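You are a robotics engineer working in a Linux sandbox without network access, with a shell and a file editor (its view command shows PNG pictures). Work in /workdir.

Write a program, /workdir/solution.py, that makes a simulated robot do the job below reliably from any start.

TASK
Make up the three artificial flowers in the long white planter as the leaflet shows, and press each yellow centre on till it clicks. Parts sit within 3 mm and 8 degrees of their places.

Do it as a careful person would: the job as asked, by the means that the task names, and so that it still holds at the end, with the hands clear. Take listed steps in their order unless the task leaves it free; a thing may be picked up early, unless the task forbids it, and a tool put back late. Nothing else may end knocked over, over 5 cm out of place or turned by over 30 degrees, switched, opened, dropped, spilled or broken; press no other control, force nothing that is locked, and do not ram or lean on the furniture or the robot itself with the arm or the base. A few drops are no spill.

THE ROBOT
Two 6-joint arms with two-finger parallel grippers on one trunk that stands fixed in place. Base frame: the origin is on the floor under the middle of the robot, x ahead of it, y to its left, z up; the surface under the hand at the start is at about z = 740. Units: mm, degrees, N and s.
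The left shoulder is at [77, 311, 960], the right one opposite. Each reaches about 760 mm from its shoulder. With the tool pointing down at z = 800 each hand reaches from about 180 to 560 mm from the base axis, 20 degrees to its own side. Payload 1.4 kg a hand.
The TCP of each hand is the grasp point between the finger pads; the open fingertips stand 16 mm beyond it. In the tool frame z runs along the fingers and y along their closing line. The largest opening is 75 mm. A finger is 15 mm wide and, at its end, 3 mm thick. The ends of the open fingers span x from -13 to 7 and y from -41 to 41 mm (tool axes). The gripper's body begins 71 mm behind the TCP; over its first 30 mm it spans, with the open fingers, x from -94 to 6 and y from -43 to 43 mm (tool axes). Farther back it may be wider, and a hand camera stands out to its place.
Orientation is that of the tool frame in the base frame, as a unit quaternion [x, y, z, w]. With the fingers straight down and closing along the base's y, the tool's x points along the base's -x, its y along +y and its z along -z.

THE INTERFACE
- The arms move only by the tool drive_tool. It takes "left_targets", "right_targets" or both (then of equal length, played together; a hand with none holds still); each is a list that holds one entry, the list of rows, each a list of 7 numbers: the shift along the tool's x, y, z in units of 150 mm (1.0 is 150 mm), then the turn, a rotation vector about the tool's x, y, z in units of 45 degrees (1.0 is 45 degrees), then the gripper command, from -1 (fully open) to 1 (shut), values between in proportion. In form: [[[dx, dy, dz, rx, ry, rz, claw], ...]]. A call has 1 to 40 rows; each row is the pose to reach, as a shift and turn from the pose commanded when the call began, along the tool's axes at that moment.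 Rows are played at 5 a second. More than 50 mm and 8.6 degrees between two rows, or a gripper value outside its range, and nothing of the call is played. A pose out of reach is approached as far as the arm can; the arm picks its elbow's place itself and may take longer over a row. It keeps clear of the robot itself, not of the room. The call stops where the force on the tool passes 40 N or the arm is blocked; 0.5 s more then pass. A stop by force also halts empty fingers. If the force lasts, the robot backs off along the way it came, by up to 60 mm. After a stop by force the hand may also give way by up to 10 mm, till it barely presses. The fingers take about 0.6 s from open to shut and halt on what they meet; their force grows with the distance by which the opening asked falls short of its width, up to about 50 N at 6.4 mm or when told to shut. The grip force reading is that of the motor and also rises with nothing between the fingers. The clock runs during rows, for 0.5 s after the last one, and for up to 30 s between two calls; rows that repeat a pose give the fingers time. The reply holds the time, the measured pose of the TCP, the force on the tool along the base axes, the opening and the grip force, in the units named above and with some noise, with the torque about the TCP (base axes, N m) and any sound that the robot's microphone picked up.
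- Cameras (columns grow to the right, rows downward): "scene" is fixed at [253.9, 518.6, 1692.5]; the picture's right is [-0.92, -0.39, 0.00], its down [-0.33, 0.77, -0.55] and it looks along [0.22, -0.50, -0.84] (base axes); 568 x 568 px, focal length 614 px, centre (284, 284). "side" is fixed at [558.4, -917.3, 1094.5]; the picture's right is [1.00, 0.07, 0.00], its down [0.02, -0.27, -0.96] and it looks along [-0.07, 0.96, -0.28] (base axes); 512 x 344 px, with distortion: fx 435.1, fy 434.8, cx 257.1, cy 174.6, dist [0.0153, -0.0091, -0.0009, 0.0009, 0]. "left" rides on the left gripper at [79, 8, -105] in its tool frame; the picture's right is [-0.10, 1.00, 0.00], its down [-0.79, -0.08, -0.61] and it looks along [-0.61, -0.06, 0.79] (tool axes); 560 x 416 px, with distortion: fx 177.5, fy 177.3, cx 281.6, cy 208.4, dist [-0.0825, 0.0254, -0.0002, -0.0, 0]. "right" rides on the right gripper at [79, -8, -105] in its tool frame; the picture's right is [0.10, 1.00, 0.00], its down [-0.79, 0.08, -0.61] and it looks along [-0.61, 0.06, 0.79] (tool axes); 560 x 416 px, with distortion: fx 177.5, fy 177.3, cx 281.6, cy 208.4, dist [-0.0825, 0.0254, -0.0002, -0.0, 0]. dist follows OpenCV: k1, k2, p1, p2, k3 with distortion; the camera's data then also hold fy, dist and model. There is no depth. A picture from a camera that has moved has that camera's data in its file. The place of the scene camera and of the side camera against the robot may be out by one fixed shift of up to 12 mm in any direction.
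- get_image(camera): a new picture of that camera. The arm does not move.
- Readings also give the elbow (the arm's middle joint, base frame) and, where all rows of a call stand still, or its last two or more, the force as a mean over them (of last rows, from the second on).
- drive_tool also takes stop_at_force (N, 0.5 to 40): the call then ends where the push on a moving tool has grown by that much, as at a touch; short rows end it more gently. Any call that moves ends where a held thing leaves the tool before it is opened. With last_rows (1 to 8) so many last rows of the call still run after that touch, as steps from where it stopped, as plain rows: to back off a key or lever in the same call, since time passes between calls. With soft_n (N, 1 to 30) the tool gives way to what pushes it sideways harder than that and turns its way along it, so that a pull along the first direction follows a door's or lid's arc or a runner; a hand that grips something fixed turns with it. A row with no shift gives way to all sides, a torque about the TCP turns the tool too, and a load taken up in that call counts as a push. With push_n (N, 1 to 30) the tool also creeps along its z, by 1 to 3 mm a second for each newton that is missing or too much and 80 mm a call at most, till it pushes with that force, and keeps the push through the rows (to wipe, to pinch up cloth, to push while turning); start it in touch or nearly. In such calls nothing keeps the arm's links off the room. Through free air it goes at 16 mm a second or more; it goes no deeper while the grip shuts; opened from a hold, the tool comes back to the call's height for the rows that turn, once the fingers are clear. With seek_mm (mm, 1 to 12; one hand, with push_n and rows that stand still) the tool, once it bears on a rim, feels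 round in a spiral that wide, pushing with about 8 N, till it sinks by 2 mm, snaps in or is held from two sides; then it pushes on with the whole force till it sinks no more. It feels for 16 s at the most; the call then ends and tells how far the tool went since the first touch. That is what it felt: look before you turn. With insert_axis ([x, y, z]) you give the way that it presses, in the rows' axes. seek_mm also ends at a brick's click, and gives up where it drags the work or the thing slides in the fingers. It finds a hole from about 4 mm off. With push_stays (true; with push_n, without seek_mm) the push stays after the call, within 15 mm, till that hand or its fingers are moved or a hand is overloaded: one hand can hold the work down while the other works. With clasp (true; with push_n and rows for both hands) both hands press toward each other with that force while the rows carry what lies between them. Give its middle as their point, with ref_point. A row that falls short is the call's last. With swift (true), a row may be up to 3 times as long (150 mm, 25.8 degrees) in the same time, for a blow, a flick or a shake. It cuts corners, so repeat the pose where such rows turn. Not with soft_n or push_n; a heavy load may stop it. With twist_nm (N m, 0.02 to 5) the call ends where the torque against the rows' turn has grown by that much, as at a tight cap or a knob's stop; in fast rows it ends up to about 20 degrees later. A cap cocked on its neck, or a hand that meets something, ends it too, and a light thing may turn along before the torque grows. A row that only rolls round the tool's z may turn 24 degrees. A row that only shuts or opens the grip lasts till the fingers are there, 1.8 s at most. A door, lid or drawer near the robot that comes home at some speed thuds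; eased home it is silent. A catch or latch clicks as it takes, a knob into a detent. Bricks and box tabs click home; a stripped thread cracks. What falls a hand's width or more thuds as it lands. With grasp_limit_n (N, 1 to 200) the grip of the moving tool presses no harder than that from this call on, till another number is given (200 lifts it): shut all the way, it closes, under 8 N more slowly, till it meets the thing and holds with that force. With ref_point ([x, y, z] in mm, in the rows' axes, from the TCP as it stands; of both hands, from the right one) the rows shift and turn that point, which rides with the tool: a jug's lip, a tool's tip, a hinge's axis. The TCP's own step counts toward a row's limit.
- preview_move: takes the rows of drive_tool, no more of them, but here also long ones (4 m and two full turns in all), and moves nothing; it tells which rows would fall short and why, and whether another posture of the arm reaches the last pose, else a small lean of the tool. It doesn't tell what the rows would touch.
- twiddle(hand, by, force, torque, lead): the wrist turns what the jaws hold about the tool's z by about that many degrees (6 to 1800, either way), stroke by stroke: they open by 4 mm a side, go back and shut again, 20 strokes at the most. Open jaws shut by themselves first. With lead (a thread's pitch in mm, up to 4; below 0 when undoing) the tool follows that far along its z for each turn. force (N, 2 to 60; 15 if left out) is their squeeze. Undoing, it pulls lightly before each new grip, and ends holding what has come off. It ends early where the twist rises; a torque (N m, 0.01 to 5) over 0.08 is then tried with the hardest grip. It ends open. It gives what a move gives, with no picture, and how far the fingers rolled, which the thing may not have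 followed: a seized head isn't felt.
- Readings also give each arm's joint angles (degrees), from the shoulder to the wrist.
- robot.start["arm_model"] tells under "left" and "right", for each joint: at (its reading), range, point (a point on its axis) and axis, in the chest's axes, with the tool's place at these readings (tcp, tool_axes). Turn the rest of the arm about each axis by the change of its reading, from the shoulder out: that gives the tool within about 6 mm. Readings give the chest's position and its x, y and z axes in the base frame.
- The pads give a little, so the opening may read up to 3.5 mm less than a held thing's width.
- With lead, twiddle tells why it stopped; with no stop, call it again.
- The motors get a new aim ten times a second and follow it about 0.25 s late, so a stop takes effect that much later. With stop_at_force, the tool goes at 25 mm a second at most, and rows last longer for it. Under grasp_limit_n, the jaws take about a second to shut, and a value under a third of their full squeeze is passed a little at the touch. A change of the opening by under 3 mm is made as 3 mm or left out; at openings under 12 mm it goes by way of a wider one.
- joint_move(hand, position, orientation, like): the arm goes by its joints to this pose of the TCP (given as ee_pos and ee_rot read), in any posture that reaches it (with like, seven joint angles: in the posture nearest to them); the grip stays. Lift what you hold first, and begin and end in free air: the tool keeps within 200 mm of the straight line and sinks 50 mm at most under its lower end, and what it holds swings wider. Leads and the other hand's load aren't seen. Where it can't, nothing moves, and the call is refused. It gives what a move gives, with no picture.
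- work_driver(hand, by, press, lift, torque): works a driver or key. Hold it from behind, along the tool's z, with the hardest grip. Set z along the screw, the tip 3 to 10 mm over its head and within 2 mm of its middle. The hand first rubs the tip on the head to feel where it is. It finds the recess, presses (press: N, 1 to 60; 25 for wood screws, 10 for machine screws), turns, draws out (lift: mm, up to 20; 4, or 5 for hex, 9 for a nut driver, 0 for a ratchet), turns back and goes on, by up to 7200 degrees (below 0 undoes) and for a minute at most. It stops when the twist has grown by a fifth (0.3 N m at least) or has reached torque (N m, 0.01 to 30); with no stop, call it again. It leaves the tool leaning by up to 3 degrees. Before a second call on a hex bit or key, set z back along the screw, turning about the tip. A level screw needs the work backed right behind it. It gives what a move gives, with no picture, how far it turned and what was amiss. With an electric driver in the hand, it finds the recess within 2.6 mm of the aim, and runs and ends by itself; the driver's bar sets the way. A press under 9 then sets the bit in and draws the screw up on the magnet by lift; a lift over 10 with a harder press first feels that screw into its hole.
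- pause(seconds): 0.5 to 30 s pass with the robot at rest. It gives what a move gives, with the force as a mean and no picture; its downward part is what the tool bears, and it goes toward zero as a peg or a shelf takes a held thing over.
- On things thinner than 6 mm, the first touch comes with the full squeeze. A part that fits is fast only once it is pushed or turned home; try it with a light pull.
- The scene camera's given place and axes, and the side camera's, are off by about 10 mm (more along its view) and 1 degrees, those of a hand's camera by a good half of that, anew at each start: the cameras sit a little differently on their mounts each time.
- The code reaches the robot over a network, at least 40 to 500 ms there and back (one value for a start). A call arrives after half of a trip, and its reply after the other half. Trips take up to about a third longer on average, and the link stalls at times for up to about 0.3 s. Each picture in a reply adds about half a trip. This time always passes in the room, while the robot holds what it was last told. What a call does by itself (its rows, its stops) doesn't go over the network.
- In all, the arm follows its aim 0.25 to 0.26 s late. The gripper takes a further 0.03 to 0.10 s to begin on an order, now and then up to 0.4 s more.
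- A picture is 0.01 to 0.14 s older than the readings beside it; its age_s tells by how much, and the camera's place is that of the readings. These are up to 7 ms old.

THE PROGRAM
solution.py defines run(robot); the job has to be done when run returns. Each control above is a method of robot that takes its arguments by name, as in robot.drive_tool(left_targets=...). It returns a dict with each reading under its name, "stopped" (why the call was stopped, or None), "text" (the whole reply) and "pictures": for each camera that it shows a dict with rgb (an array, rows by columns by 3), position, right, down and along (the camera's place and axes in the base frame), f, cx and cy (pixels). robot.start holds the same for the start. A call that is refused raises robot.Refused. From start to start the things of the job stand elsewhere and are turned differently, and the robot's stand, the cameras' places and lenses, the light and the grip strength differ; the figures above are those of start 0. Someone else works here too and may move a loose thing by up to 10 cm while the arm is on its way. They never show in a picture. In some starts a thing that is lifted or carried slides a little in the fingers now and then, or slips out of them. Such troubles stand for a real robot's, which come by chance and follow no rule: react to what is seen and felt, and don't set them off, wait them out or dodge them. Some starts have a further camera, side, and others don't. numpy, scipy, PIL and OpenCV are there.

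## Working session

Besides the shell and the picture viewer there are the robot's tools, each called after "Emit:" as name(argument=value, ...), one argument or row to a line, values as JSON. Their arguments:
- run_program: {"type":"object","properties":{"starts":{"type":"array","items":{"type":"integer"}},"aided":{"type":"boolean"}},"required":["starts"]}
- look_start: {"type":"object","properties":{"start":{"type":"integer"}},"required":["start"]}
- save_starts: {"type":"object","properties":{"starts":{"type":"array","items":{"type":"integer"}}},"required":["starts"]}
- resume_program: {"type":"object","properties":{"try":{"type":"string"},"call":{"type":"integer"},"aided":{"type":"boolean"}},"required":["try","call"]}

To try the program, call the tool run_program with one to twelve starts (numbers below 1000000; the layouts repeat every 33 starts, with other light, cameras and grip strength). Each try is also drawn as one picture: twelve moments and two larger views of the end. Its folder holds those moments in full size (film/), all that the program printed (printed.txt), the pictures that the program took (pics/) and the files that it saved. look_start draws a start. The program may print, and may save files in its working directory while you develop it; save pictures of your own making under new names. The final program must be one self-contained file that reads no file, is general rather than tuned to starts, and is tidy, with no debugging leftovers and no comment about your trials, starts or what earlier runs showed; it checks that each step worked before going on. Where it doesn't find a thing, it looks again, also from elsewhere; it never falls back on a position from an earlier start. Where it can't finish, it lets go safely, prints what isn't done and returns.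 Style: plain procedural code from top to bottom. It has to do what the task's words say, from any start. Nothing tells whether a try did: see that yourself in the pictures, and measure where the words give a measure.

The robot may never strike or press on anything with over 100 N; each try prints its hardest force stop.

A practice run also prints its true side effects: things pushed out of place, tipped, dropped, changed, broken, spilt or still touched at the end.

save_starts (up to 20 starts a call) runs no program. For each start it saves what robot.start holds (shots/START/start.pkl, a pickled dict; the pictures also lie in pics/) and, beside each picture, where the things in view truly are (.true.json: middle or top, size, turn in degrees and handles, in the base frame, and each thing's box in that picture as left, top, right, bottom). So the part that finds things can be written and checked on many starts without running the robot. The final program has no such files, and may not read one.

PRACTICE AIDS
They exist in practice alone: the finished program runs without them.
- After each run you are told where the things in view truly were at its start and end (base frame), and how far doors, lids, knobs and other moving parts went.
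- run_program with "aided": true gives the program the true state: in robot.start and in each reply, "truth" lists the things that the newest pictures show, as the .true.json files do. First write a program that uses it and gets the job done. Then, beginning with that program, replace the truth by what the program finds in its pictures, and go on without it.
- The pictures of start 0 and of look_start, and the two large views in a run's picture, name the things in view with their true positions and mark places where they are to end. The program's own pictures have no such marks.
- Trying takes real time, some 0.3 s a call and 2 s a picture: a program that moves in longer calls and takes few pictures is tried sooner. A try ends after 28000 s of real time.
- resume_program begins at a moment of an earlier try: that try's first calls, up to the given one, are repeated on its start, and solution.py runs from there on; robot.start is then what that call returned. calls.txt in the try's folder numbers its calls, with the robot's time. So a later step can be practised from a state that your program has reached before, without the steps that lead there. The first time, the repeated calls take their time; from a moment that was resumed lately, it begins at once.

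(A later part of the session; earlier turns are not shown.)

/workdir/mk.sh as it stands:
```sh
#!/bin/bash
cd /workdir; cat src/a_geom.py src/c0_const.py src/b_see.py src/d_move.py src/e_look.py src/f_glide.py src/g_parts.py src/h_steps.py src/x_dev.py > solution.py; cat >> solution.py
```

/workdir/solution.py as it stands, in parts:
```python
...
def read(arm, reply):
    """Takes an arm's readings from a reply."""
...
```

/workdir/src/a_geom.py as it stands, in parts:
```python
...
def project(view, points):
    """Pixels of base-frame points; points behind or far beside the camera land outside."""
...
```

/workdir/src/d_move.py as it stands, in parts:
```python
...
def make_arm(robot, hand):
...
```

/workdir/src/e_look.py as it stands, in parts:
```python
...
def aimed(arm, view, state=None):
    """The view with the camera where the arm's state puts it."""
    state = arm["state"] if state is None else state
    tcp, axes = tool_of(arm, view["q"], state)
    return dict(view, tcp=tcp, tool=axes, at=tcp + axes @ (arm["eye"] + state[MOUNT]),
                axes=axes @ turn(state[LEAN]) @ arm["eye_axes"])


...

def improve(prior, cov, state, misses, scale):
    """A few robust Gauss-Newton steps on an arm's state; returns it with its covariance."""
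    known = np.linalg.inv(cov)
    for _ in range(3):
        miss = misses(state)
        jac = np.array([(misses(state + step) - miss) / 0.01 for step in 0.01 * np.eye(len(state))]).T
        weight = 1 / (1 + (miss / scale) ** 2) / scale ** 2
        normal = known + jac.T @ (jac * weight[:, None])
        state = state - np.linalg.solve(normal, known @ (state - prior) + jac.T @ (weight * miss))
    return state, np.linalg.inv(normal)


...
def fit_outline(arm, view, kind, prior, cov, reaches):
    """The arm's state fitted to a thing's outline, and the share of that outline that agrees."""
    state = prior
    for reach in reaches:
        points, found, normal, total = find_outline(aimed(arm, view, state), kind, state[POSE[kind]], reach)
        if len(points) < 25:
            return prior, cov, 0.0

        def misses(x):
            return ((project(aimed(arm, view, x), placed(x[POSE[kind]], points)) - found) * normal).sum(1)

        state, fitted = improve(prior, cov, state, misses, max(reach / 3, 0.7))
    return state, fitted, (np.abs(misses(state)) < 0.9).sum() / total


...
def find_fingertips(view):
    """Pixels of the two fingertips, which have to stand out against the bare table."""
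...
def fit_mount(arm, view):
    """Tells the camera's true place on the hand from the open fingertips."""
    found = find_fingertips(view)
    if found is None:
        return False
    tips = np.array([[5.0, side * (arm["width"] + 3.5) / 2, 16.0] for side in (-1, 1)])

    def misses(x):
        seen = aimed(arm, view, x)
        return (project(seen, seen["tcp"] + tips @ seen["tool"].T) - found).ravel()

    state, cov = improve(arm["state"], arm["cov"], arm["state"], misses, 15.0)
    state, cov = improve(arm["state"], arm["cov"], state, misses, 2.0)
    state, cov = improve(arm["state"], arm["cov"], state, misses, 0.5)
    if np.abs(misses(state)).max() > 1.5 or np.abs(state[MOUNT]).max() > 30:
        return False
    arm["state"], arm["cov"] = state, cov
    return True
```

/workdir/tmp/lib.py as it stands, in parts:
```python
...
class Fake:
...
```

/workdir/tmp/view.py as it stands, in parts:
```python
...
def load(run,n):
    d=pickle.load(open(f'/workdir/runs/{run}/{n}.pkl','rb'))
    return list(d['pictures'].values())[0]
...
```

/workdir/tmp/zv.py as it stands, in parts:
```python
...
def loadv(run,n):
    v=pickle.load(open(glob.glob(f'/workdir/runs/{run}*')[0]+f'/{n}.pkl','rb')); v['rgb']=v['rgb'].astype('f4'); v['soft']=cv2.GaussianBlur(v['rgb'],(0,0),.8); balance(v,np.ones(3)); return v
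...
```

View /workdir/start0/pics/000_scene.png

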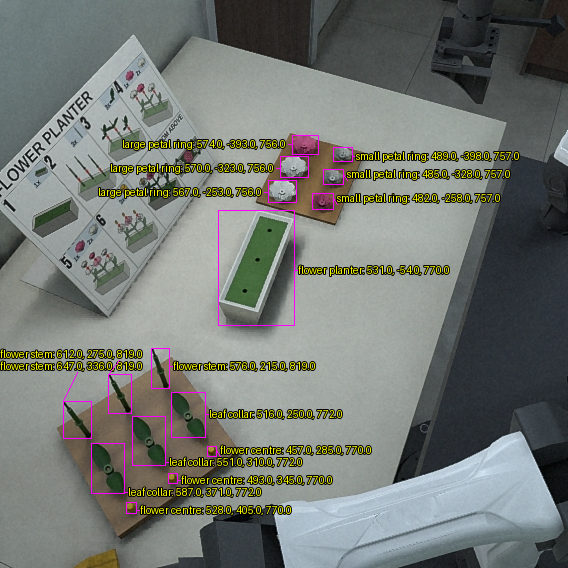

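```bash
cd /workdir; cat tmp/lib.py tmp/zv.py tmp/kv.py tmp/pv.py tmp/view.py; ls runs; ls runs/015_start0 runs/004_start0; python - <<'E'
import json
d=json.load(open('shots/0/pics/000_scene.true.json')) if False else None
import glob
print(glob.glob('shots/0/*'), glob.glob('shots/0/pics/*'))
E
```

```text
import sys,pickle,time
for f in('a_geom','c0_const','b_see','d_move','e_look','f_glide','g_parts','h_steps'): exec(open(f'/workdir/src/{f}.py').read())
from view import grid
np.set_printoptions(linewidth=200,suppress=True,precision=2)
class Fake:
    def __init__(s,start): s.start=start
    def get_image(s,camera): return {'pictures':{camera:s.pic}}
from lib import *
import glob
def loadv(run,n):
    v=pickle.load(open(glob.glob(f'/workdir/runs/{run}*')[0]+f'/{n}.pkl','rb')); v['rgb']=v['rgb'].astype('f4'); v['soft']=cv2.GaussianBlur(v['rgb'],(0,0),.8); balance(v,np.ones(3)); return v
def front(v,c,half=(20,20),res=.125,gain=1.0,img=None):
    d=c-v['at']; e=unit(np.cross(d,UP)); u=unit(np.cross(e,d))
    x,y=np.meshgrid(np.arange(-half[0],half[0],res),np.arange(half[1],-half[1],-res)); px=project(v,c+x[...,None]*e+y[...,None]*u).astype('f4')
    return np.clip(cv2.remap(v['rgb'] if img is None else img,px[...,0],px[...,1],cv2.INTER_CUBIC)[...,::-1]*gain,0,255).astype('u1').copy()
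import sys,glob,cv2,pickle; from view import grid
run=glob.glob(f'/workdir/runs/{sys.argv[1]}*')[0]; ims=[]
for n in sys.argv[3:]:
    im=pickle.load(open(f'{run}/{n}.pkl','rb'))['rgb'][::-1,::-1,::-1].copy(); cv2.putText(im,n,(5,15),0,.5,(0,255,255),1); ims.append(im)
grid(ims,int(sys.argv[2]))
import sys,glob,cv2; from view import grid
run=glob.glob(f'/workdir/runs/{sys.argv[1]}*')[0]; F=sorted(glob.glob(run+'/pics/*.png'))
sel=[f for n in sys.argv[3:] for f in F if int(f.split('/')[-1][:3].split('_')[0])==int(n)] if len(sys.argv)>3 else F
ims=[]
for f in sel:
    im=cv2.imread(f); im=im[::-1,::-1].copy() if ('left' in f or 'right' in f) else im
    cv2.putText(im,f.split('/')[-1],(5,15),0,.5,(0,255,255),1); ims.append(im)
grid(ims,int(sys.argv[2]))
import pickle,cv2,numpy as np,sys
def load(run,n):
    d=pickle.load(open(f'/workdir/runs/{run}/{n}.pkl','rb'))
    return list(d['pictures'].values())[0]
def grid(ims,w,out='/workdir/tmp/v.png'):
    H=max(i.shape[0] for i in ims);W=max(i.shape[1] for i in ims)
    ims=[cv2.copyMakeBorder(i,0,H-i.shape[0],0,W-i.shape[1],cv2.BORDER_CONSTANT) for i in ims]
    while len(ims)%w: ims.append(np.zeros_like(ims[0]))
    cv2.imwrite(out,np.vstack([np.hstack(ims[i:i+w]) for i in range(0,len(ims),w)]))
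if __name__=='__main__':
    grid([load(sys.argv[1],n)['rgb'][::-1,::-1,::-1] for n in sys.argv[3:]],int(sys.argv[2]))
def virt(p,uv,f,size,up=None):
    """virtual undistorted view looking through pixel uv; world-up upright"""
    from cam import ray
    o,d=ray(p,uv); up=np.array([0,0,1.]) if up is None else np.array(up,float)
    r=np.cross(d,up); r/=np.linalg.norm(r); dn=np.cross(d,r)
    W,H=size; x,y=np.meshgrid((np.arange(W)-W/2)/f,(np.arange(H)-H/2)/f)
    D=d+x[...,None]*r+y[...,None]*dn
    return sample(p,D)
def sample(p,D):
    C=D@np.array([p['right'],p['down'],p['along']]).T
    x=C[...,0]/C[...,2];y=C[...,1]/C[...,2]; k=p.get('dist',[0]*5); r2=x*x+y*y; s=1+k[0]*r2+k[1]*r2*r2
    return cv2.remap(np.ascontiguousarray(p['rgb'][:,:,::-1]),(x*s*p['f']+p['cx']).astype('f4'),(y*s*p.get('fy',p['f'])+p['cy']).astype('f4'),cv2.INTER_CUBIC)
def plane(p,c,ex,ey,res,size):
    W,H=size; x,y=np.meshgrid((np.arange(W)-W/2)*res,(np.arange(H)-H/2)*res)
    return sample(p,np.array(c)+x[...,None]*np.array(ex)+y[...,None]*np.array(ey)-p['position'])
003_start0
004_start0
005_start0
006_start0
007_start0
007_start1
008_start0
008_start14
008_start2
008_start31
008_start8
009_start0
009_start14
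010_start0
011_start0
012_start0
013_start0
014_start0
015_start0
015_start14
015_start2
015_start31
016_start0
016_start14
016_start31
runs/004_start0:
a0.pkl
a1.pkl
a2.pkl
a3.pkl
a4.pkl
a5.pkl
a6.pkl
a7.pkl
b0.pkl
b1.pkl
b2.pkl
b3.pkl
b4.pkl
b5.pkl
calls.txt
film
film.png
pics
printed.txt
solution.py

runs/015_start0:
calls.txt
film
film.png
left_mount.pkl
pics
printed.txt
right_mount.pkl
solution.py
st0_a.pkl
st0_w.pkl
['shots/0/start.pkl', 'shots/0/pics'] ['shots/0/pics/000_scene.png', 'shots/0/pics/000_left.json', 'shots/0/pics/000_left.png', 'shots/0/pics/000_side.true.json', 'shots/0/pics/000_scene.json', 'shots/0/pics/000_scene.true.json', 'shots/0/pics/000_right.true.json', 'shots/0/pics/000_right.png', 'shots/0/pics/000_left.true.json', 'shots/0/pics/000_side.json', 'shots/0/pics/000_right.json', 'shots/0/pics/000_side.png']
```

```bash
cd /workdir/tmp; python view.py 004_start0 3 a3 a4 a5 a6 a7 b0 b1 b2 b3 b4 b5; python -c "
import cv2; print(cv2.imread('/workdir/tmp/v.png').shape)"; head -c 1500 ../shots/0/pics/000_scene.true.json
```

```text
(1664, 1680, 3)
{"time_s": 0.0, "things": [{"name": "flower planter", "centre": [531.0, -54.0, 770.0], "size": [214.0, 74.0, 61.0], "yaw": -84.0, "tilt": 0, "foot_top_z": [740.0, 801.0], "box": [218, 210, 294, 325]}, {"name": "flower stem", "centre": [647.0, 336.0, 819.0], "size": [12.0, 12.0, 151.0], "yaw": 60.0, "tilt": 0, "foot_top_z": [744.0, 895.0], "box": [63, 401, 91, 438]}, {"name": "leaf collar", "centre": [587.0, 371.0, 772.0], "size": [90.0, 24.0, 20.0], "yaw": -30.0, "tilt": 0, "foot_top_z": [762.0, 782.0], "box": [91, 443, 124, 493]}, {"name": "large petal ring", "centre": [570.0, -323.0, 756.0], "size": [56.0, 58.0, 17.0], "yaw": 93.0, "tilt": 0, "foot_top_z": [748.0, 765.0], "box": [280, 156, 308, 177]},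 {"name": "small petal ring", "centre": [489.0, -398.0, 757.0], "size": [42.0, 39.0, 19.0], "yaw": 93.0, "tilt": 0, "foot_top_z": [748.0, 767.0], "box": [333, 147, 352, 161]}, {"name": "flower stem", "centre": [612.0, 275.0, 819.0], "size": [12.0, 12.0, 151.0], "yaw": 60.0, "tilt": 0, "foot_top_z": [744.0, 895.0], "box": [108, 374, 131, 413]}, {"name": "leaf collar", "centre": [551.0, 310.0, 772.0], "size": [90.0, 24.0, 20.0], "yaw": -30.0, "tilt": 0, "foot_top_z": [762.0, 782.0], "box": [132, 416, 165, 465]}, {"name": "large petal ring", "centre": [574.0, -393.0, 756.0], "size": [56.0, 58.0, 17.0], "yaw": 93.0, "tilt": 0, "foot_top_z": [748.0, 765.0], "box": [292, 135, 318, 154]}, {"name": "small petal ring", "centre": [482.0, -258.0, 757.0], "size": [42.0, 39.0, 19.0], "yaw":
```

View /workdir/tmp/v.png

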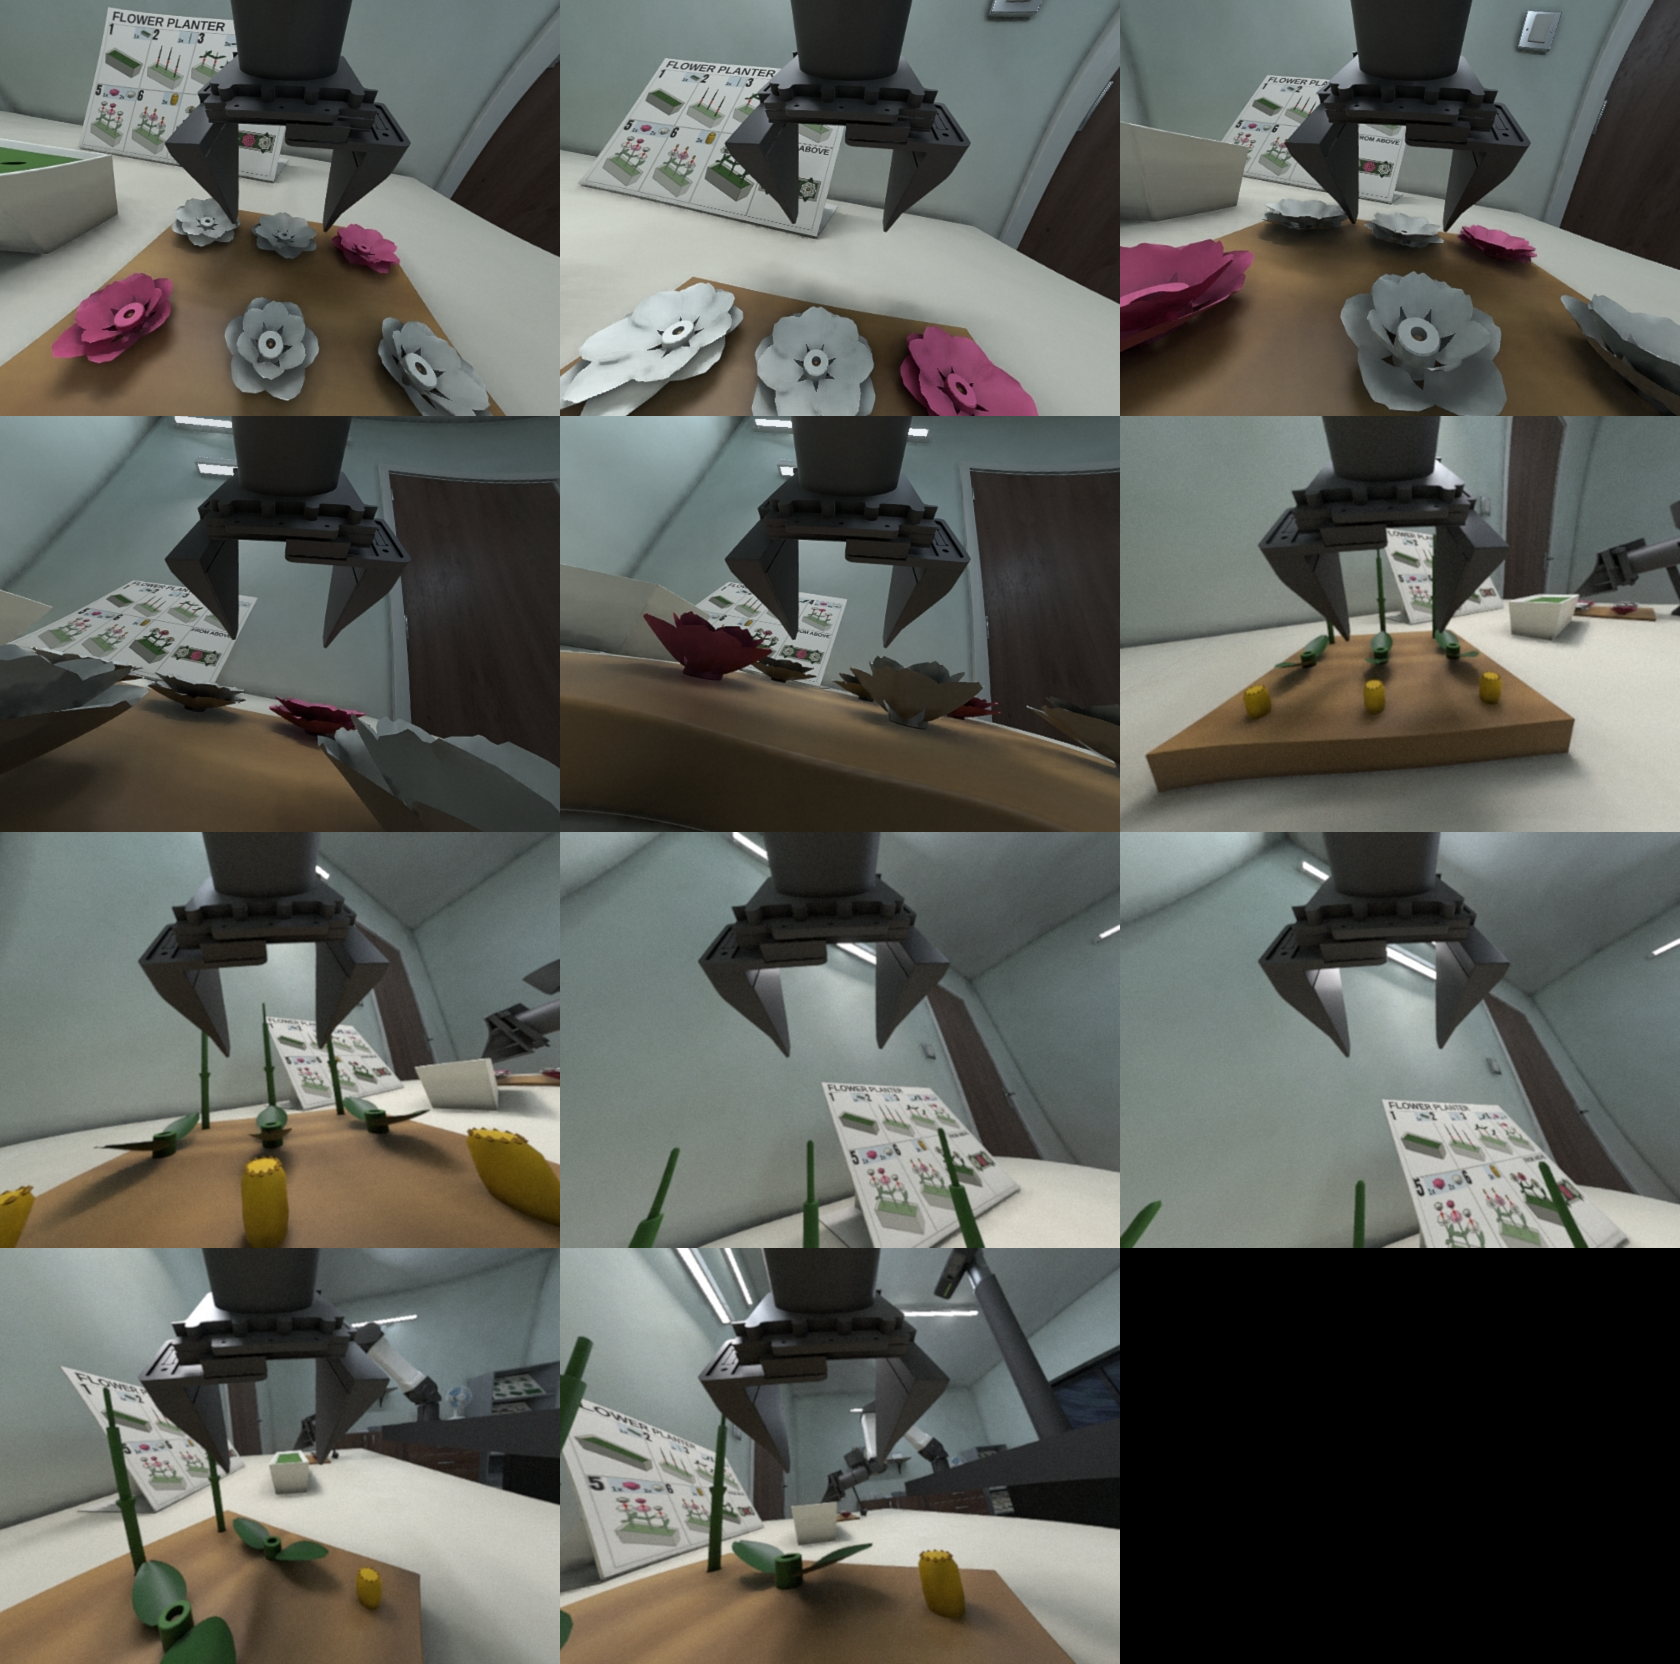

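```bash
cd /workdir/tmp; cat > t12.py <<'E'
from zv import *
for s in (0,2,14,31):
  for hand in('left','right'):
    st=pickle.load(open(f'/workdir/shots/{s}/start.pkl','rb')); arm=make_arm(Fake(st),hand)
    v=loadv(f'015_start{s}',hand+'_mount'); arm['width']=v['width']
    found=find_fingertips(v)
    tips = np.array([[5.0, side * (arm["width"] + 3.5) / 2, 16.0] for side in (-1, 1)])
    def misses(x):
        seen = aimed(arm, v, x)
        return (project(seen, seen["tcp"] + tips @ seen["tool"].T) - found).ravel()
    state=arm['state']
    for sc in(15,2,.5):
        state,cov=improve(arm['state'],arm['cov'],state,misses,sc)
    print(s,hand,found.ravel(),misses(arm['state']),misses(state),state[12:18],arm['eye'],v['f'],v['c'])
E
python t12.py; cat ../runs/015_start2/printed.txt | head -30
```

```text
0 left [238.94 198.81 331.69 190.53] [-6.25 -5.47 -1.6  -5.5 ] [-0.08 -0.13  0.05  0.11] [ 7.56 -2.39 -3.4  -0.05  0.06  0.2 ] [  79.09    8.06 -105.07] [177.5 177.3] [281.6 208.4]
0 right [234.45 183.8  325.61 191.79] [-2.32  1.07  4.15  1.18] [-0.08  0.08  0.09 -0.08] [ 4.46  0.38 -9.03  0.05  0.   -0.13] [  78.93   -7.18 -104.95] [177.5 177.3] [281.6 208.4]
2 left [218.95 193.73 326.99 184.78] [14.61  0.2   3.86  1.15] [ 7.7  -0.13 -0.    0.12] [-3.27  3.71  3.64 -0.19 -0.02  0.12] [  79.53    7.5  -105.04] [177.5 177.3] [281.6 208.4]
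2 right [226.83 179.13 324.98 187.49] [6.44 6.89 5.38 6.68] [0.03 0.01 0.01 0.01] [-4.43  4.88 -2.04 -0.11 -0.06 -0.06] [  79.62   -8.01 -105.24] [177.5 177.3] [281.6 208.4]
14 left [233.09 188.77 335.95 179.71] [-0.22  4.65 -5.82  5.58] [ 0.03 -0.06 -0.05  0.07] [-6.78 -2.81  4.25  0.   -0.05  0.13] [  79.11    8.13 -105.31] [177.5 177.3] [281.6 208.4]
14 right [233.21 190.13 327.5  197.78] [-1.02 -5.03  2.38 -4.53] [-0.03 -0.03  0.04  0.01] [ 5.75  0.02 -2.05 -0.02  0.05  0.02] [  78.62   -7.38 -104.97] [177.5 177.3] [281.6 208.4]
31 left [228.42 190.08 320.68 182.13] [ 5.61  3.26 10.85  3.06] [-0.02  0.01  0.69 -0.  ] [ 0.76  6.27 -7.17 -0.13 -0.03 -0.09] [  79.06    7.02 -104.86] [177.5 177.3] [281.6 208.4]
31 right [237.26 190.64 332.15 199.47] [-4.15 -5.52 -1.62 -6.31] [-0.05  0.22  0.04 -0.35] [ 5.25 -2.73 -0.19  0.25  0.06 -0.25] [  78.88   -8.04 -105.01] [177.5 177.3] [281.6 208.4]
wall 3560.6912100315094
mount True [-4.4  4.9 -2.  -0.1 -0.1 -0.1]
[True, True] [ 0.  -0.7 -0.7 -1.8  0.7 -2. ] [ 549.3  -40.3  -96.3    0.     0.     0.   520.2 -325.2    8.7]
mount False [0. 0. 0. 0. 0. 0.]
[True, True] [0.  0.8 0.5 0.8 0.1 0.2] [540.9 -57.3 -99.3 565.  294.7  24.    0.    0.    0. ]
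left stem board True 0.82 [561.8 289.1  23.1] [-0.1  0.2  0.1  0.2  0.  -0. ]
at [ 0.5 -0.7  2.4] [ 0.  -0.2 -0.3]
5.6 [([662.0, 250.0, 820.0], 113.0, 1)]
left planter True 0.97 [ 523.3  -54.2 -100.1] [ 0.1  0.2  0.1  0.1 -0.  -0.1]
right planter True 0.97 [551.1 -46.4 -98.2] [ 0.   0.  -0.1 -0.1 -0.1  0.1]
   bars 0.97 0.97 beads [896.8   1.6 874.2   1.4] miss [ 1.1 -0.9] height 21.8 lean [0.4 0.1]
   bars 0.92 0.96 beads [896.9   1.  874.7   1.1] miss [-5.   5.3] height 22.0 lean [1.7 1.8]
   bars 0.92 0.95 beads [895.    1.  872.6   1.1] miss [-2.7  4. ] height 20.0 lean [1.3 1.3]
   bars 0.92 0.96 beads [895.4   1.  872.6   1.2] miss [-1.2  3.5] height 20.4 lean [1.3 1.1]
   bars 0.92 0.97 beads [894.3   1.  872.2   1.2] miss [0.9 3.2] height 19.3 lean [1.3 0.8]
   bars 0.92 0.97 beads [894.6   1.  873.3   1.1] miss [-0.5  7.1] height 19.6 lean [1.3 0.7]
   bars 0.91 0.96 beads [894.4   0.9 871.6   1.2] miss [-3.3 10.6] height 19.5 lean [1.9 1.2]
   bars 0.92 0.96 beads [894.6   1.  871.7   1.4] miss [-1.6  9.9] height 19.7 lean [2.1 1.5]
   bars 0.92 0.96 beads [894.5   1.1 871.7   1.2] miss [-3.4  9.2] height 19.5 lean [2.  1.6]
   bars 0.92 0.95 beads [894.3   1.1 871.7   1.3] miss [-2.4  7.2] height 19.3 lean [2.  1.3]
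   bars 0.91 0.96 beads [894.3   1.1 872.8   1.1] miss [0.9 2.9] height 19.3 lean [1.3 0.9]
   bars 0.92 0.96 beads [872.9   0.7 871.5   1.2] miss [-2.5  8. ] height -2.1 lean [1.4 0.8]
gap None [([524.0, -124.0, 876.0], 72.0, 2)] t 96.9
Traceback (most recent call last):
  File "solution.py", line 776, in run
    for k in range(3): stem(rb,L,R,k)
```

```bash
cd /workdir; python - <<'E'
import re
p='src/e_look.py'; s=open(p).read()
s=s.replace('''def improve(prior, cov, state, misses, scale):
    """A few robust Gauss-Newton steps on an arm's state; returns it with its covariance."""''','''def improve(prior, cov, state, misses, noise, outlier):
    """A few robust Gauss-Newton steps on an arm's state; returns it with its covariance."""''')
s=s.replace("weight = 1 / (1 + (miss / scale) ** 2) / scale ** 2","weight = 1 / (1 + (miss / outlier) ** 2) / noise ** 2")
s=s.replace("state, fitted = improve(prior, cov, state, misses, max(reach / 3, 0.7))","state, fitted = improve(prior, cov, state, misses, *[max(reach / 3, 0.7)] * 2)")
s=s.replace('''    state, cov = improve(arm["state"], arm["cov"], arm["state"], misses, 15.0)
    state, cov = improve(arm["state"], arm["cov"], state, misses, 2.0)
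    state, cov = improve(arm["state"], arm["cov"], state, misses, 0.5)
''','''    state, cov = improve(arm["state"], arm["cov"], arm["state"], misses, 0.5, np.inf)
''')
open(p,'w').write(s)
E
cd tmp; sed -i 's/    for sc in(15,2,.5):/    for sc in(.5,):/; s/misses,sc)/misses,sc,np.inf)/' t12.py; python t12.py | cut -c1-140; cat ../runs/016_start0/solution.py | sed -n '/^def run/,$p'; tail -30 ../runs/016_start14/printed.txt | cut -c1-200
```

```text
0 left [238.94 198.81 331.69 190.53] [-6.25 -5.47 -1.6  -5.5 ] [-0.07 -0.13  0.05  0.11] [ 7.56 -2.39 -3.4  -0.05  0.06  0.21] [  79.09    8
0 right [234.45 183.8  325.61 191.79] [-2.32  1.07  4.15  1.18] [-0.07  0.08  0.08 -0.08] [ 4.47  0.38 -9.05  0.06  0.   -0.13] [  78.93   -
2 left [218.95 193.73 326.99 184.78] [14.61  0.2   3.86  1.15] [ 0.09  0.01 -0.05 -0.01] [-8.62  5.64 12.13 -0.13 -0.03 -0.11] [  79.53    7
2 right [226.83 179.13 324.98 187.49] [6.44 6.89 5.38 6.68] [0.03 0.01 0.01 0.01] [-4.43  4.88 -2.04 -0.11 -0.06 -0.06] [  79.62   -8.01 -10
14 left [233.09 188.77 335.95 179.71] [-0.22  4.65 -5.82  5.58] [ 0.03 -0.06 -0.05  0.07] [-6.78 -2.82  4.25  0.   -0.05  0.13] [  79.11    
14 right [233.21 190.13 327.5  197.78] [-1.02 -5.03  2.38 -4.53] [-0.03 -0.03  0.04  0.01] [ 5.75  0.02 -2.05 -0.02  0.05  0.02] [  78.62   
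31 left [228.42 190.08 320.68 182.13] [ 5.61  3.26 10.85  3.06] [-0.03 -0.    0.08  0.01] [ 1.22  6.59 -8.   -0.15 -0.03 -0.07] [  79.06    
31 right [237.26 190.64 332.15 199.47] [-4.15 -5.52 -1.62 -6.31] [-0.06  0.22  0.04 -0.25] [ 5.26 -2.73 -0.16  0.28  0.06 -0.3 ] [  78.88   
def run_up(arm, aim):
    """Brings the wrist to aim, always from above and from the same side, which is what makes it repeat."""
    play(arm, [led(arm, aim - RUN_UP * WRIST, -WRIST)] * 2
         + [led(arm, aim - RUN_UP * WRIST * k / 3, WRIST) for k in (2, 1, 0, 0)] + [led(arm, aim, 0)])


def dip(arm, depth, speed=15.0):
    """Lowers the tool by the shoulder alone, so that the other joints stay as they are."""
    step = SHOULDER * depth / -levers(arm, tool_of(arm)[0])[2, 1]
    way = SHOULDER * np.sign(depth)
    start = arm["command"] + SHOULDER * (led(arm, arm["q"], 0) - arm["command"])
    lead = led(arm, np.zeros(6), way) - led(arm, np.zeros(6), 0)
    count = int(abs(depth) / speed / 0.2) + 1
    return play(arm, [start + lead + step * min(k / count, 1) for k in range(count + 3)] + [start + step])


# ---------------------------------------------------------------- seeing the parts

def sideways(view, point, axis=UP):
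    """The direction square to an axis and to the line of sight; it points to the viewer's right."""
    return unit(np.cross(point - view["at"], axis))


def strip(view, image, foot, top, across):
    """The picture along a line from foot to top, a row to the millimetre, at these offsets across it."""
    line = np.linspace(foot, top, int(np.linalg.norm(top - foot)) + 1)
    pixels = project(view, line[:, None] + across[:, None] * sideways(view, foot, top - foot))
    return sample(image, pixels), in_picture(view, pixels)


def find_bar(view, foot, top, width, reach, lean):
    """Ends of the dark green bar near the line from foot to top, and how much of it shows."""
    step = 0.25
    across = np.arange(-reach - width, reach + width + 0.01, step)
    colour, seen = strip(view, view["soft"], foot, top, across)
    level = np.sqrt(colour + 4)
    edge = np.linalg.norm(np.gradient(level, step, axis=1), axis=2) * seen
    r, g, b = np.moveaxis(colour, -1, 0)
    inner = np.maximum(ramp((g - b) / (g + 8), 0.08, 0.25) * ramp(g - r, 0, 5), ramp(g, 45, 25))
    k = int(round(width / 2 / step))
    bar = np.sqrt(np.roll(edge, k, 1) * np.roll(edge, -k, 1))
    bar = (np.tanh(bar / 0.8) * inner * np.exp(-edge / (bar + 0.1)))[:, 2 * k:-2 * k]
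    across, rows = across[2 * k:-2 * k], np.linspace(-0.5, 0.5, len(bar))
    slopes = np.arange(-lean, lean + 0.01, 0.5)
    sums = [map_coordinates(bar, np.broadcast_arrays(np.arange(len(bar))[:, None], np.arange(len(across))
                                                     + rows[:, None] * slope / step), order=1).mean(0) for slope in slopes]
    i, j = np.unravel_index(np.argmax(sums), np.shape(sums))
    fit, full = np.array([slopes[i], across[j]]), np.arange(edge.shape[1]) * step - reach - width
    for window in (1.5, 1.0):
        sides = []
        for sign in (-1, 1):
            near = np.abs(full - np.polyval(fit, rows)[:, None] - sign * max(width / 2, 1.7)) < window
            index, height = peak(edge * near)
            index, height = np.where(near[np.arange(len(rows)), np.round(index).astype(int)], [peak_at(edge, index), height], 0)
            sides.append((index * step - reach - width, height))
        middle = (sides[0][0] + sides[1][0]) / 2
        weight = np.tanh(np.minimum(sides[0][1], sides[1][1])) * ramp(np.abs(sides[1][0] - sides[0][0] - width), 1.6, 0.8)
        for scale in (0.6, 0.3, 0.3):
            w = weight / (1 + ((middle - np.polyval(fit, rows)) / scale) ** 2)
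            terms = np.c_[rows, np.ones(len(rows))]
            fit = fit + np.linalg.solve(terms.T @ (terms * w[:, None]) + 0.02 * np.eye(2), terms.T @ (w * (middle - terms @ fit)))
    side = sideways(view, foot, top - foot)
    return foot + np.polyval(fit, -0.5) * side, top + np.polyval(fit, 0.5) * side, np.max(sums)


def peak_at(values, index):
    """The nearest true summit to index in each row."""
    k = np.clip(np.round(index).astype(int), 1, values.shape[1] - 2)
    a, b, c = (values[np.arange(len(k)), k + d] for d in (-1, 0, 1))
    return k + np.clip(0.5 * (a - c) / np.minimum(a - 2 * b + c, -1e-6), -1, 1)


def find_hole(view, hole):
    """Middle of the dark hole near a point on the foam, or None."""
    span = np.arange(-9, 9.1, 0.4)
    grid = hole + np.stack([*np.meshgrid(span, span), np.zeros((len(span),) * 2)], -1)
    pixels = project(view, grid)
    green = sample(view["soft"][..., 1], pixels)
    foam, darkest = np.median(green), green.min()
    if darkest > 0.6 * foam or not in_picture(view, pixels[8:-8, 8:-8]).all():
        return None
    weight = ramp(green, darkest + 0.35 * (foam - darkest), darkest + 0.1 * (foam - darkest))
    return (grid * weight[..., None]).sum((0, 1)) / weight.sum()


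def meet(views, points):
    """The point that two views see in the directions of these points."""
    squares = [np.eye(3) - np.outer(*[unit(point - view["at"])] * 2) for view, point in zip(views, points)]
    return np.linalg.solve(sum(squares), sum(square @ point for square, point in zip(squares, points)))


def carried(view, pose, into):
    """A view from a frame in which the planter stands at pose, in the frame where it stands at into."""
    spin = turn([0, 0, into[2] - pose[2]])
    return dict(view, at=spin @ (view["at"] - [*pose[:2], 0]) + [*into[:2], 0], axes=spin @ view["axes"])


def plumb(views, bars, z):
    """Where, at height z, the line runs that two views see as these bars."""
    normals = np.array([unit(np.cross(bar[0] - view["at"], bar[1] - view["at"])) for view, bar in zip(views, bars)])
    offsets = np.array([normal @ view["at"] for normal, view in zip(normals, views)])
    return np.r_[np.linalg.solve(normals[:, :2], offsets - normals[:, 2] * z), z]


def find_bead(view, foot, top):
    """Height of the bead on the stem that runs from foot to top, and how clearly it shows."""
    across = np.array([-8.0, -4.7, 4.7, 8.0])
    colour, seen = strip(view, view["soft"], foot, top, across)
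    level = np.sqrt(colour + 4)
    step = np.minimum(*(np.linalg.norm(level[:, k] - level[:, k + 1], axis=1) for k in (0, 2))) * seen.all(1)
    dark = -level[:, 1:3, 1].mean(1)
    bump = gaussian_filter1d(dark, 1.5) - gaussian_filter1d(dark, 6.0)
    index, strength = peak((bump * np.tanh(step / 2))[None])
    return foot[2] + (top[2] - foot[2]) * index[0] / (len(colour) - 1), strength[0]


# ---------------------------------------------------------------- the steps

def both_views(arm, helper):
    """Pictures of both hands' cameras, in the working arm's frame."""
    planter = POSE["planter"]
    return [photo(arm), carried(photo(helper), helper["state"][planter], arm["state"][planter])]


def sight_stem(arm, helper, hole, held):
    """Where the held stem's foot is, which way it points and where the hole is; None if not seen."""
    views = both_views(arm, helper)
    tcp, axes = views[0]["tcp"], views[0]["tool"]
    foot, up = tcp + axes @ held["point"], axes @ held["up"]
    bars = [find_bar(view, foot + 6 * up, foot + 68 * up, 7.0, 14, 10) for view in views]
    holes = [find_hole(view, hole) for view in views]
    if DEBUG:
        held["views"] = views
    if min(bar[2] for bar in bars) < 0.35 or any(h is None for h in holes):
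        print("not seen", [bar[2] for bar in bars], holes)
        return None
    low, high = plumb(views, bars, foot[2] + 55), plumb(views, bars, foot[2] + 92)
    beads = [find_bead(view, low, high) for view in views]
    up = unit(high - low)
    foot = low + up * ((beads[0][0] - low[2]) / up[2] - BEAD)
    held["point"], held["up"] = (foot - tcp) @ axes, up @ axes
    ways = np.array([sideways(view, hole) for view in views])
    hole = np.r_[np.linalg.solve(ways[:, :2], (ways * holes).sum(1)), hole[2]]
    if DEBUG:
        print("   bars %.2f %.2f" % (bars[0][2], bars[1][2]), "beads", np.ravel(beads), end=" ")
    return foot, up, hole


def align(arm, sight, gap, tolerance):
    """Brings a held part to where a dip of the shoulder sets it on its target; returns the gap left, or None."""
    aim, lost = None, 0
    for _ in range(12):
        seen = sight()
        if seen is None:
            lost += 1
            if lost == 2:
                return None
            dip(arm, -5)
            continue
        point, up, target = seen
        lever = levers(arm, point)
        fall = lever[:, 1] / -lever[2, 1]
        height = point[2] - target[2]
        miss = (target - point - fall * height)[:2]
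        lean = turn_of(Rotation.align_vectors([UP], [up])[0].as_matrix())
        if DEBUG:
            print("miss", miss.round(2), "height %.1f" % height, "lean", lean[:2])
        if np.linalg.norm(miss) < tolerance and aim is not None and height > 1:
            return height
        if np.linalg.norm(miss) > 6 or np.linalg.norm(lean) > 4 or abs(height - gap) > 8:
            tcp, axes = tool_of(arm)
            goal = target - fall * gap + turn(lean) @ (tcp - point)
            glide(arm, (goal + 8 * UP, turn(lean) @ axes), (goal, turn(lean) @ axes), speed=40)
            aim = arm["q"].copy()
        else:
            landing = lever[:2] + np.outer(fall[:2], lever[2])
            step = np.r_[0, 0, 0, np.linalg.solve(landing[:, 3:5], miss), 0]
            aim = (arm["q"] if aim is None else aim) + step
            excess = height + lever[2] @ step - gap
            if abs(excess) > 3.5:
                dip(arm, excess)
                aim[1] = arm["q"][1]
        run_up(arm, aim)
    return None

import pickle, time
np.set_printoptions(linewidth=200, suppress=True, precision=1)
DATA = {}
def truth(reply, name, near=None):
    T = [t for t in reply.get("truth", []) if name in t["name"]]
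    if near is not None and T:
        T = [min(T, key=lambda t: np.linalg.norm(np.array(t["centre"])[:len(near)] - near))]
    return [(t["centre"], t["yaw"], t["tilt"]) for t in T]
def keep(name, arm, view=None):
    view = photo(arm) if view is None else view
    slim = {k: view[k] for k in ("f", "c", "dist", "at", "axes", "q", "tcp", "tool")}
    slim["rgb"] = np.clip(view["rgb"], 0, 255).astype("u1")
    slim["state"] = arm["state"].copy(); slim["width"] = arm["width"]; slim["hand"] = arm["hand"]
    pickle.dump(slim, open(name + ".pkl", "wb"))
    return view
class Counted:
    def __init__(s, robot, n=0): s.r = robot; s.n = n; s.start = robot.start; s.last = robot.start; s.Refused = robot.Refused
    def __getattr__(s, name):
        def call(**kw):
            s.n += 1; s.last = getattr(s.r, name)(**kw); return s.last
        return call
def checkpoint(name, rb, *arms):
    pickle.dump((rb.n, [{k: v for k, v in a.items() if k != "robot"} for a in arms]), open(f"ck_{name}.pkl", "wb"))
    print("CHECKPOINT", name, "call", rb.n, "t", rb.last.get("t"))
def camera_pose(arm, eye, heading, pitch):
    axes = attitude(heading, pitch)
    return np.asarray(eye, float) - axes @ (arm["eye"] + arm["state"][MOUNT]), axes
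def spot(arm, kind, point):
    return placed(arm["state"][POSE[kind]], point)
def prepare(arm):
    s = arm["side"]
    anchor(arm, solve(arm, [340, s * 300, 990], attitude(0, 10), arm["q"])[0])
    glide(arm, (np.array([310, s * 140, 900.]), attitude(-s * 35, 0)))
    view = photo(arm)
    arm["white"] = np.median(view["rgb"][100:180, 240:320].reshape(-1, 3), 0); balance(view, arm["white"])
    print("mount", fit_mount(arm, view), arm["state"][12:18]); keep(arm["hand"] + "_mount", arm, view)
    glide(arm, (np.array([400, s * 280, 990.]), attitude(-s * 10, 20)))
    view = photo(arm)
    print([locate(arm, view, k) for k in ("planter", "stem board" if s > 0 else "ring board")], arm["state"][:6], arm["state"][18:])

def restore(robot, run, name):
    n, arms = pickle.loads(CK)
    rb = Counted(robot, n)
    for a in arms: a["robot"] = rb
    return rb, *arms
def see(arm, kind, name=None):
    v = photo(arm); ok = locate(arm, v, kind); v = aimed(arm, v)
    print(arm["hand"], kind, ok, "%.2f" % arm.get("share", 0), arm["state"][POSE[kind]], arm["state"][DRIFT])
    if name: keep(name, arm, v)
    return v
def watch(arm, target, view_dir, dist, dz, off, pitch):
    pose = camera_pose(arm, target - dist * along(view_dir) + [0, 0, dz], view_dir - arm["side"] * -off, pitch)
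    arm["claw"] = 0.9
    return glide(arm, pose)
def stem(rb,L,R,k):
    y=70*(k-1); p=spot(L,'stem board',[60,y,848]); h=radial(L,p); A=attitude(h,55); L['claw']=0.0
    glide(L,(p-150*along(h)+[0,0,100],A),(p-150*along(h)+[0,0,30],A)); see(L,'stem board'); p=spot(L,'stem board',[60,y,848])
    glide(L,(p-50*along(h),A),(p,A),speed=90); print('at',tool_of(L)[0]-p, turn_of(tool_of(L)[1]@A.T))
    r=set_claw(L,0); print(L['width'],truth(r,'stem',p)); p,A2=tool_of(L); held={'point':(744-p[2])*UP@A2,'up':UP@A2}
    hole=spot(L,'planter',[-y,0,FOAM_Z]); h=radial(L,hole); B=attitude(h,55)
    glide(L,(p+[0,0,25],A),speed=50,free=False)
    r=glide(L,(p+[0,0,85],A),(hole+[0,0,104+25]-50*along(h),B))
    see(L,'planter'); hole=spot(L,'planter',[-y,0,FOAM_Z])
    watch(R,spot(R,'planter',[-y,0,FOAM_Z]),h+80,240,170,40,45); see(R,'planter')
    glide(L,(hole+[0,0,104+20],B),(hole+[0,0,104+10],B),speed=70); run_up(L,L['q'].copy())
    gap=align(L,lambda:sight_stem(L,R,hole,held),9,.35); print('gap',gap,truth(rb.last,'stem',hole),'t',rb.last.get('t'))
    keep(f'st{k}_a',L,held['views'][0]); keep(f'st{k}_w',R,held['views'][1])
    p=tool_of(L)[0]; r=dip(L,gap+7); print('dip',tool_of(L)[0]-p,truth(r,'stem',hole),truth(r,'planter'))
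    q,A=tool_of(L)
    if p[2]-q[2]<gap+2: print('MISSED'); raise SystemExit
    r=glide(L,(np.r_[q[:2],p[2]-gap-SUNK+3],A),speed=30,free=False); print('down',tool_of(L)[0]-p,truth(r,'stem',hole),truth(r,'planter'),L['force'])
    r=set_claw(L,25); print('open',truth(r,'stem',hole)); q,A=tool_of(L)
    r=glide(L,(q-50*along(h)+[0,0,10],A),(q-90*along(h)+[0,0,80],A),speed=120); print('end',truth(r,'stem',hole),truth(r,'planter'),r['t'],L['lead'])
np.set_printoptions(precision=2)
def run(robot):
    import os; out=open('out.txt','w'); rng=np.random.default_rng(0)
    rb=Counted(robot); L=make_arm(rb,'left'); E=np.eye(6)[3]
    q0=solve(L,[530,0,915.],attitude(-33,55),L['q'])[0]; anchor(L,q0); follow(L,np.linspace(q0-[2,2,2,2,2,2],q0,5)); rest(L)
    rad=lambda:(tool_of(L)[0]@along(-33)); base=L['q'].copy(); lev=levers(L,tool_of(L)[0])[:,3]@along(-33); r0=rad()
    for dist,n,hold in((1.2,3,1),(.5,1,2),(1.2,1,2),(2.5,1,2),(2.5,2,2),(1.5,1,0),(1.5,1,1),(4,2,2)):
        for way in(1,-1):
            e=[]
            for k in range(7):
                d=rng.uniform(-.3,.3); aim=base+d*E; w=way*E
                play(L,[led(L,aim-dist*w,-w)]*2+[led(L,aim-dist*w*i/n,w) for i in [*range(n-1,-1,-1)]+[0]*hold]+[led(L,aim,0)])
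                e.append(rad()-r0-lev*d)
            print(dist,n,hold,way,'mean %.2f std %.2f dstd %.2f'%(np.mean(e[1:]),np.std(e[1:]),np.std(np.diff(e[1:]))/1.41),np.array(e),file=out,flush=True)
    for rows,amps in((1,(1.7,2.0,2.3,2.6)),(2,(1.2,1.4,1.6))):
      for amp in amps:
        e=[]
        for way in(1,1,1,-1,-1,-1):
            a=rad(); play(L,[led(L,L['q'],way*amp*E)]*rows+[led(L,L['q'],0)]); e.append(rad()-a)
        print('pulse',rows,amp,np.array(e),file=out,flush=True)
```

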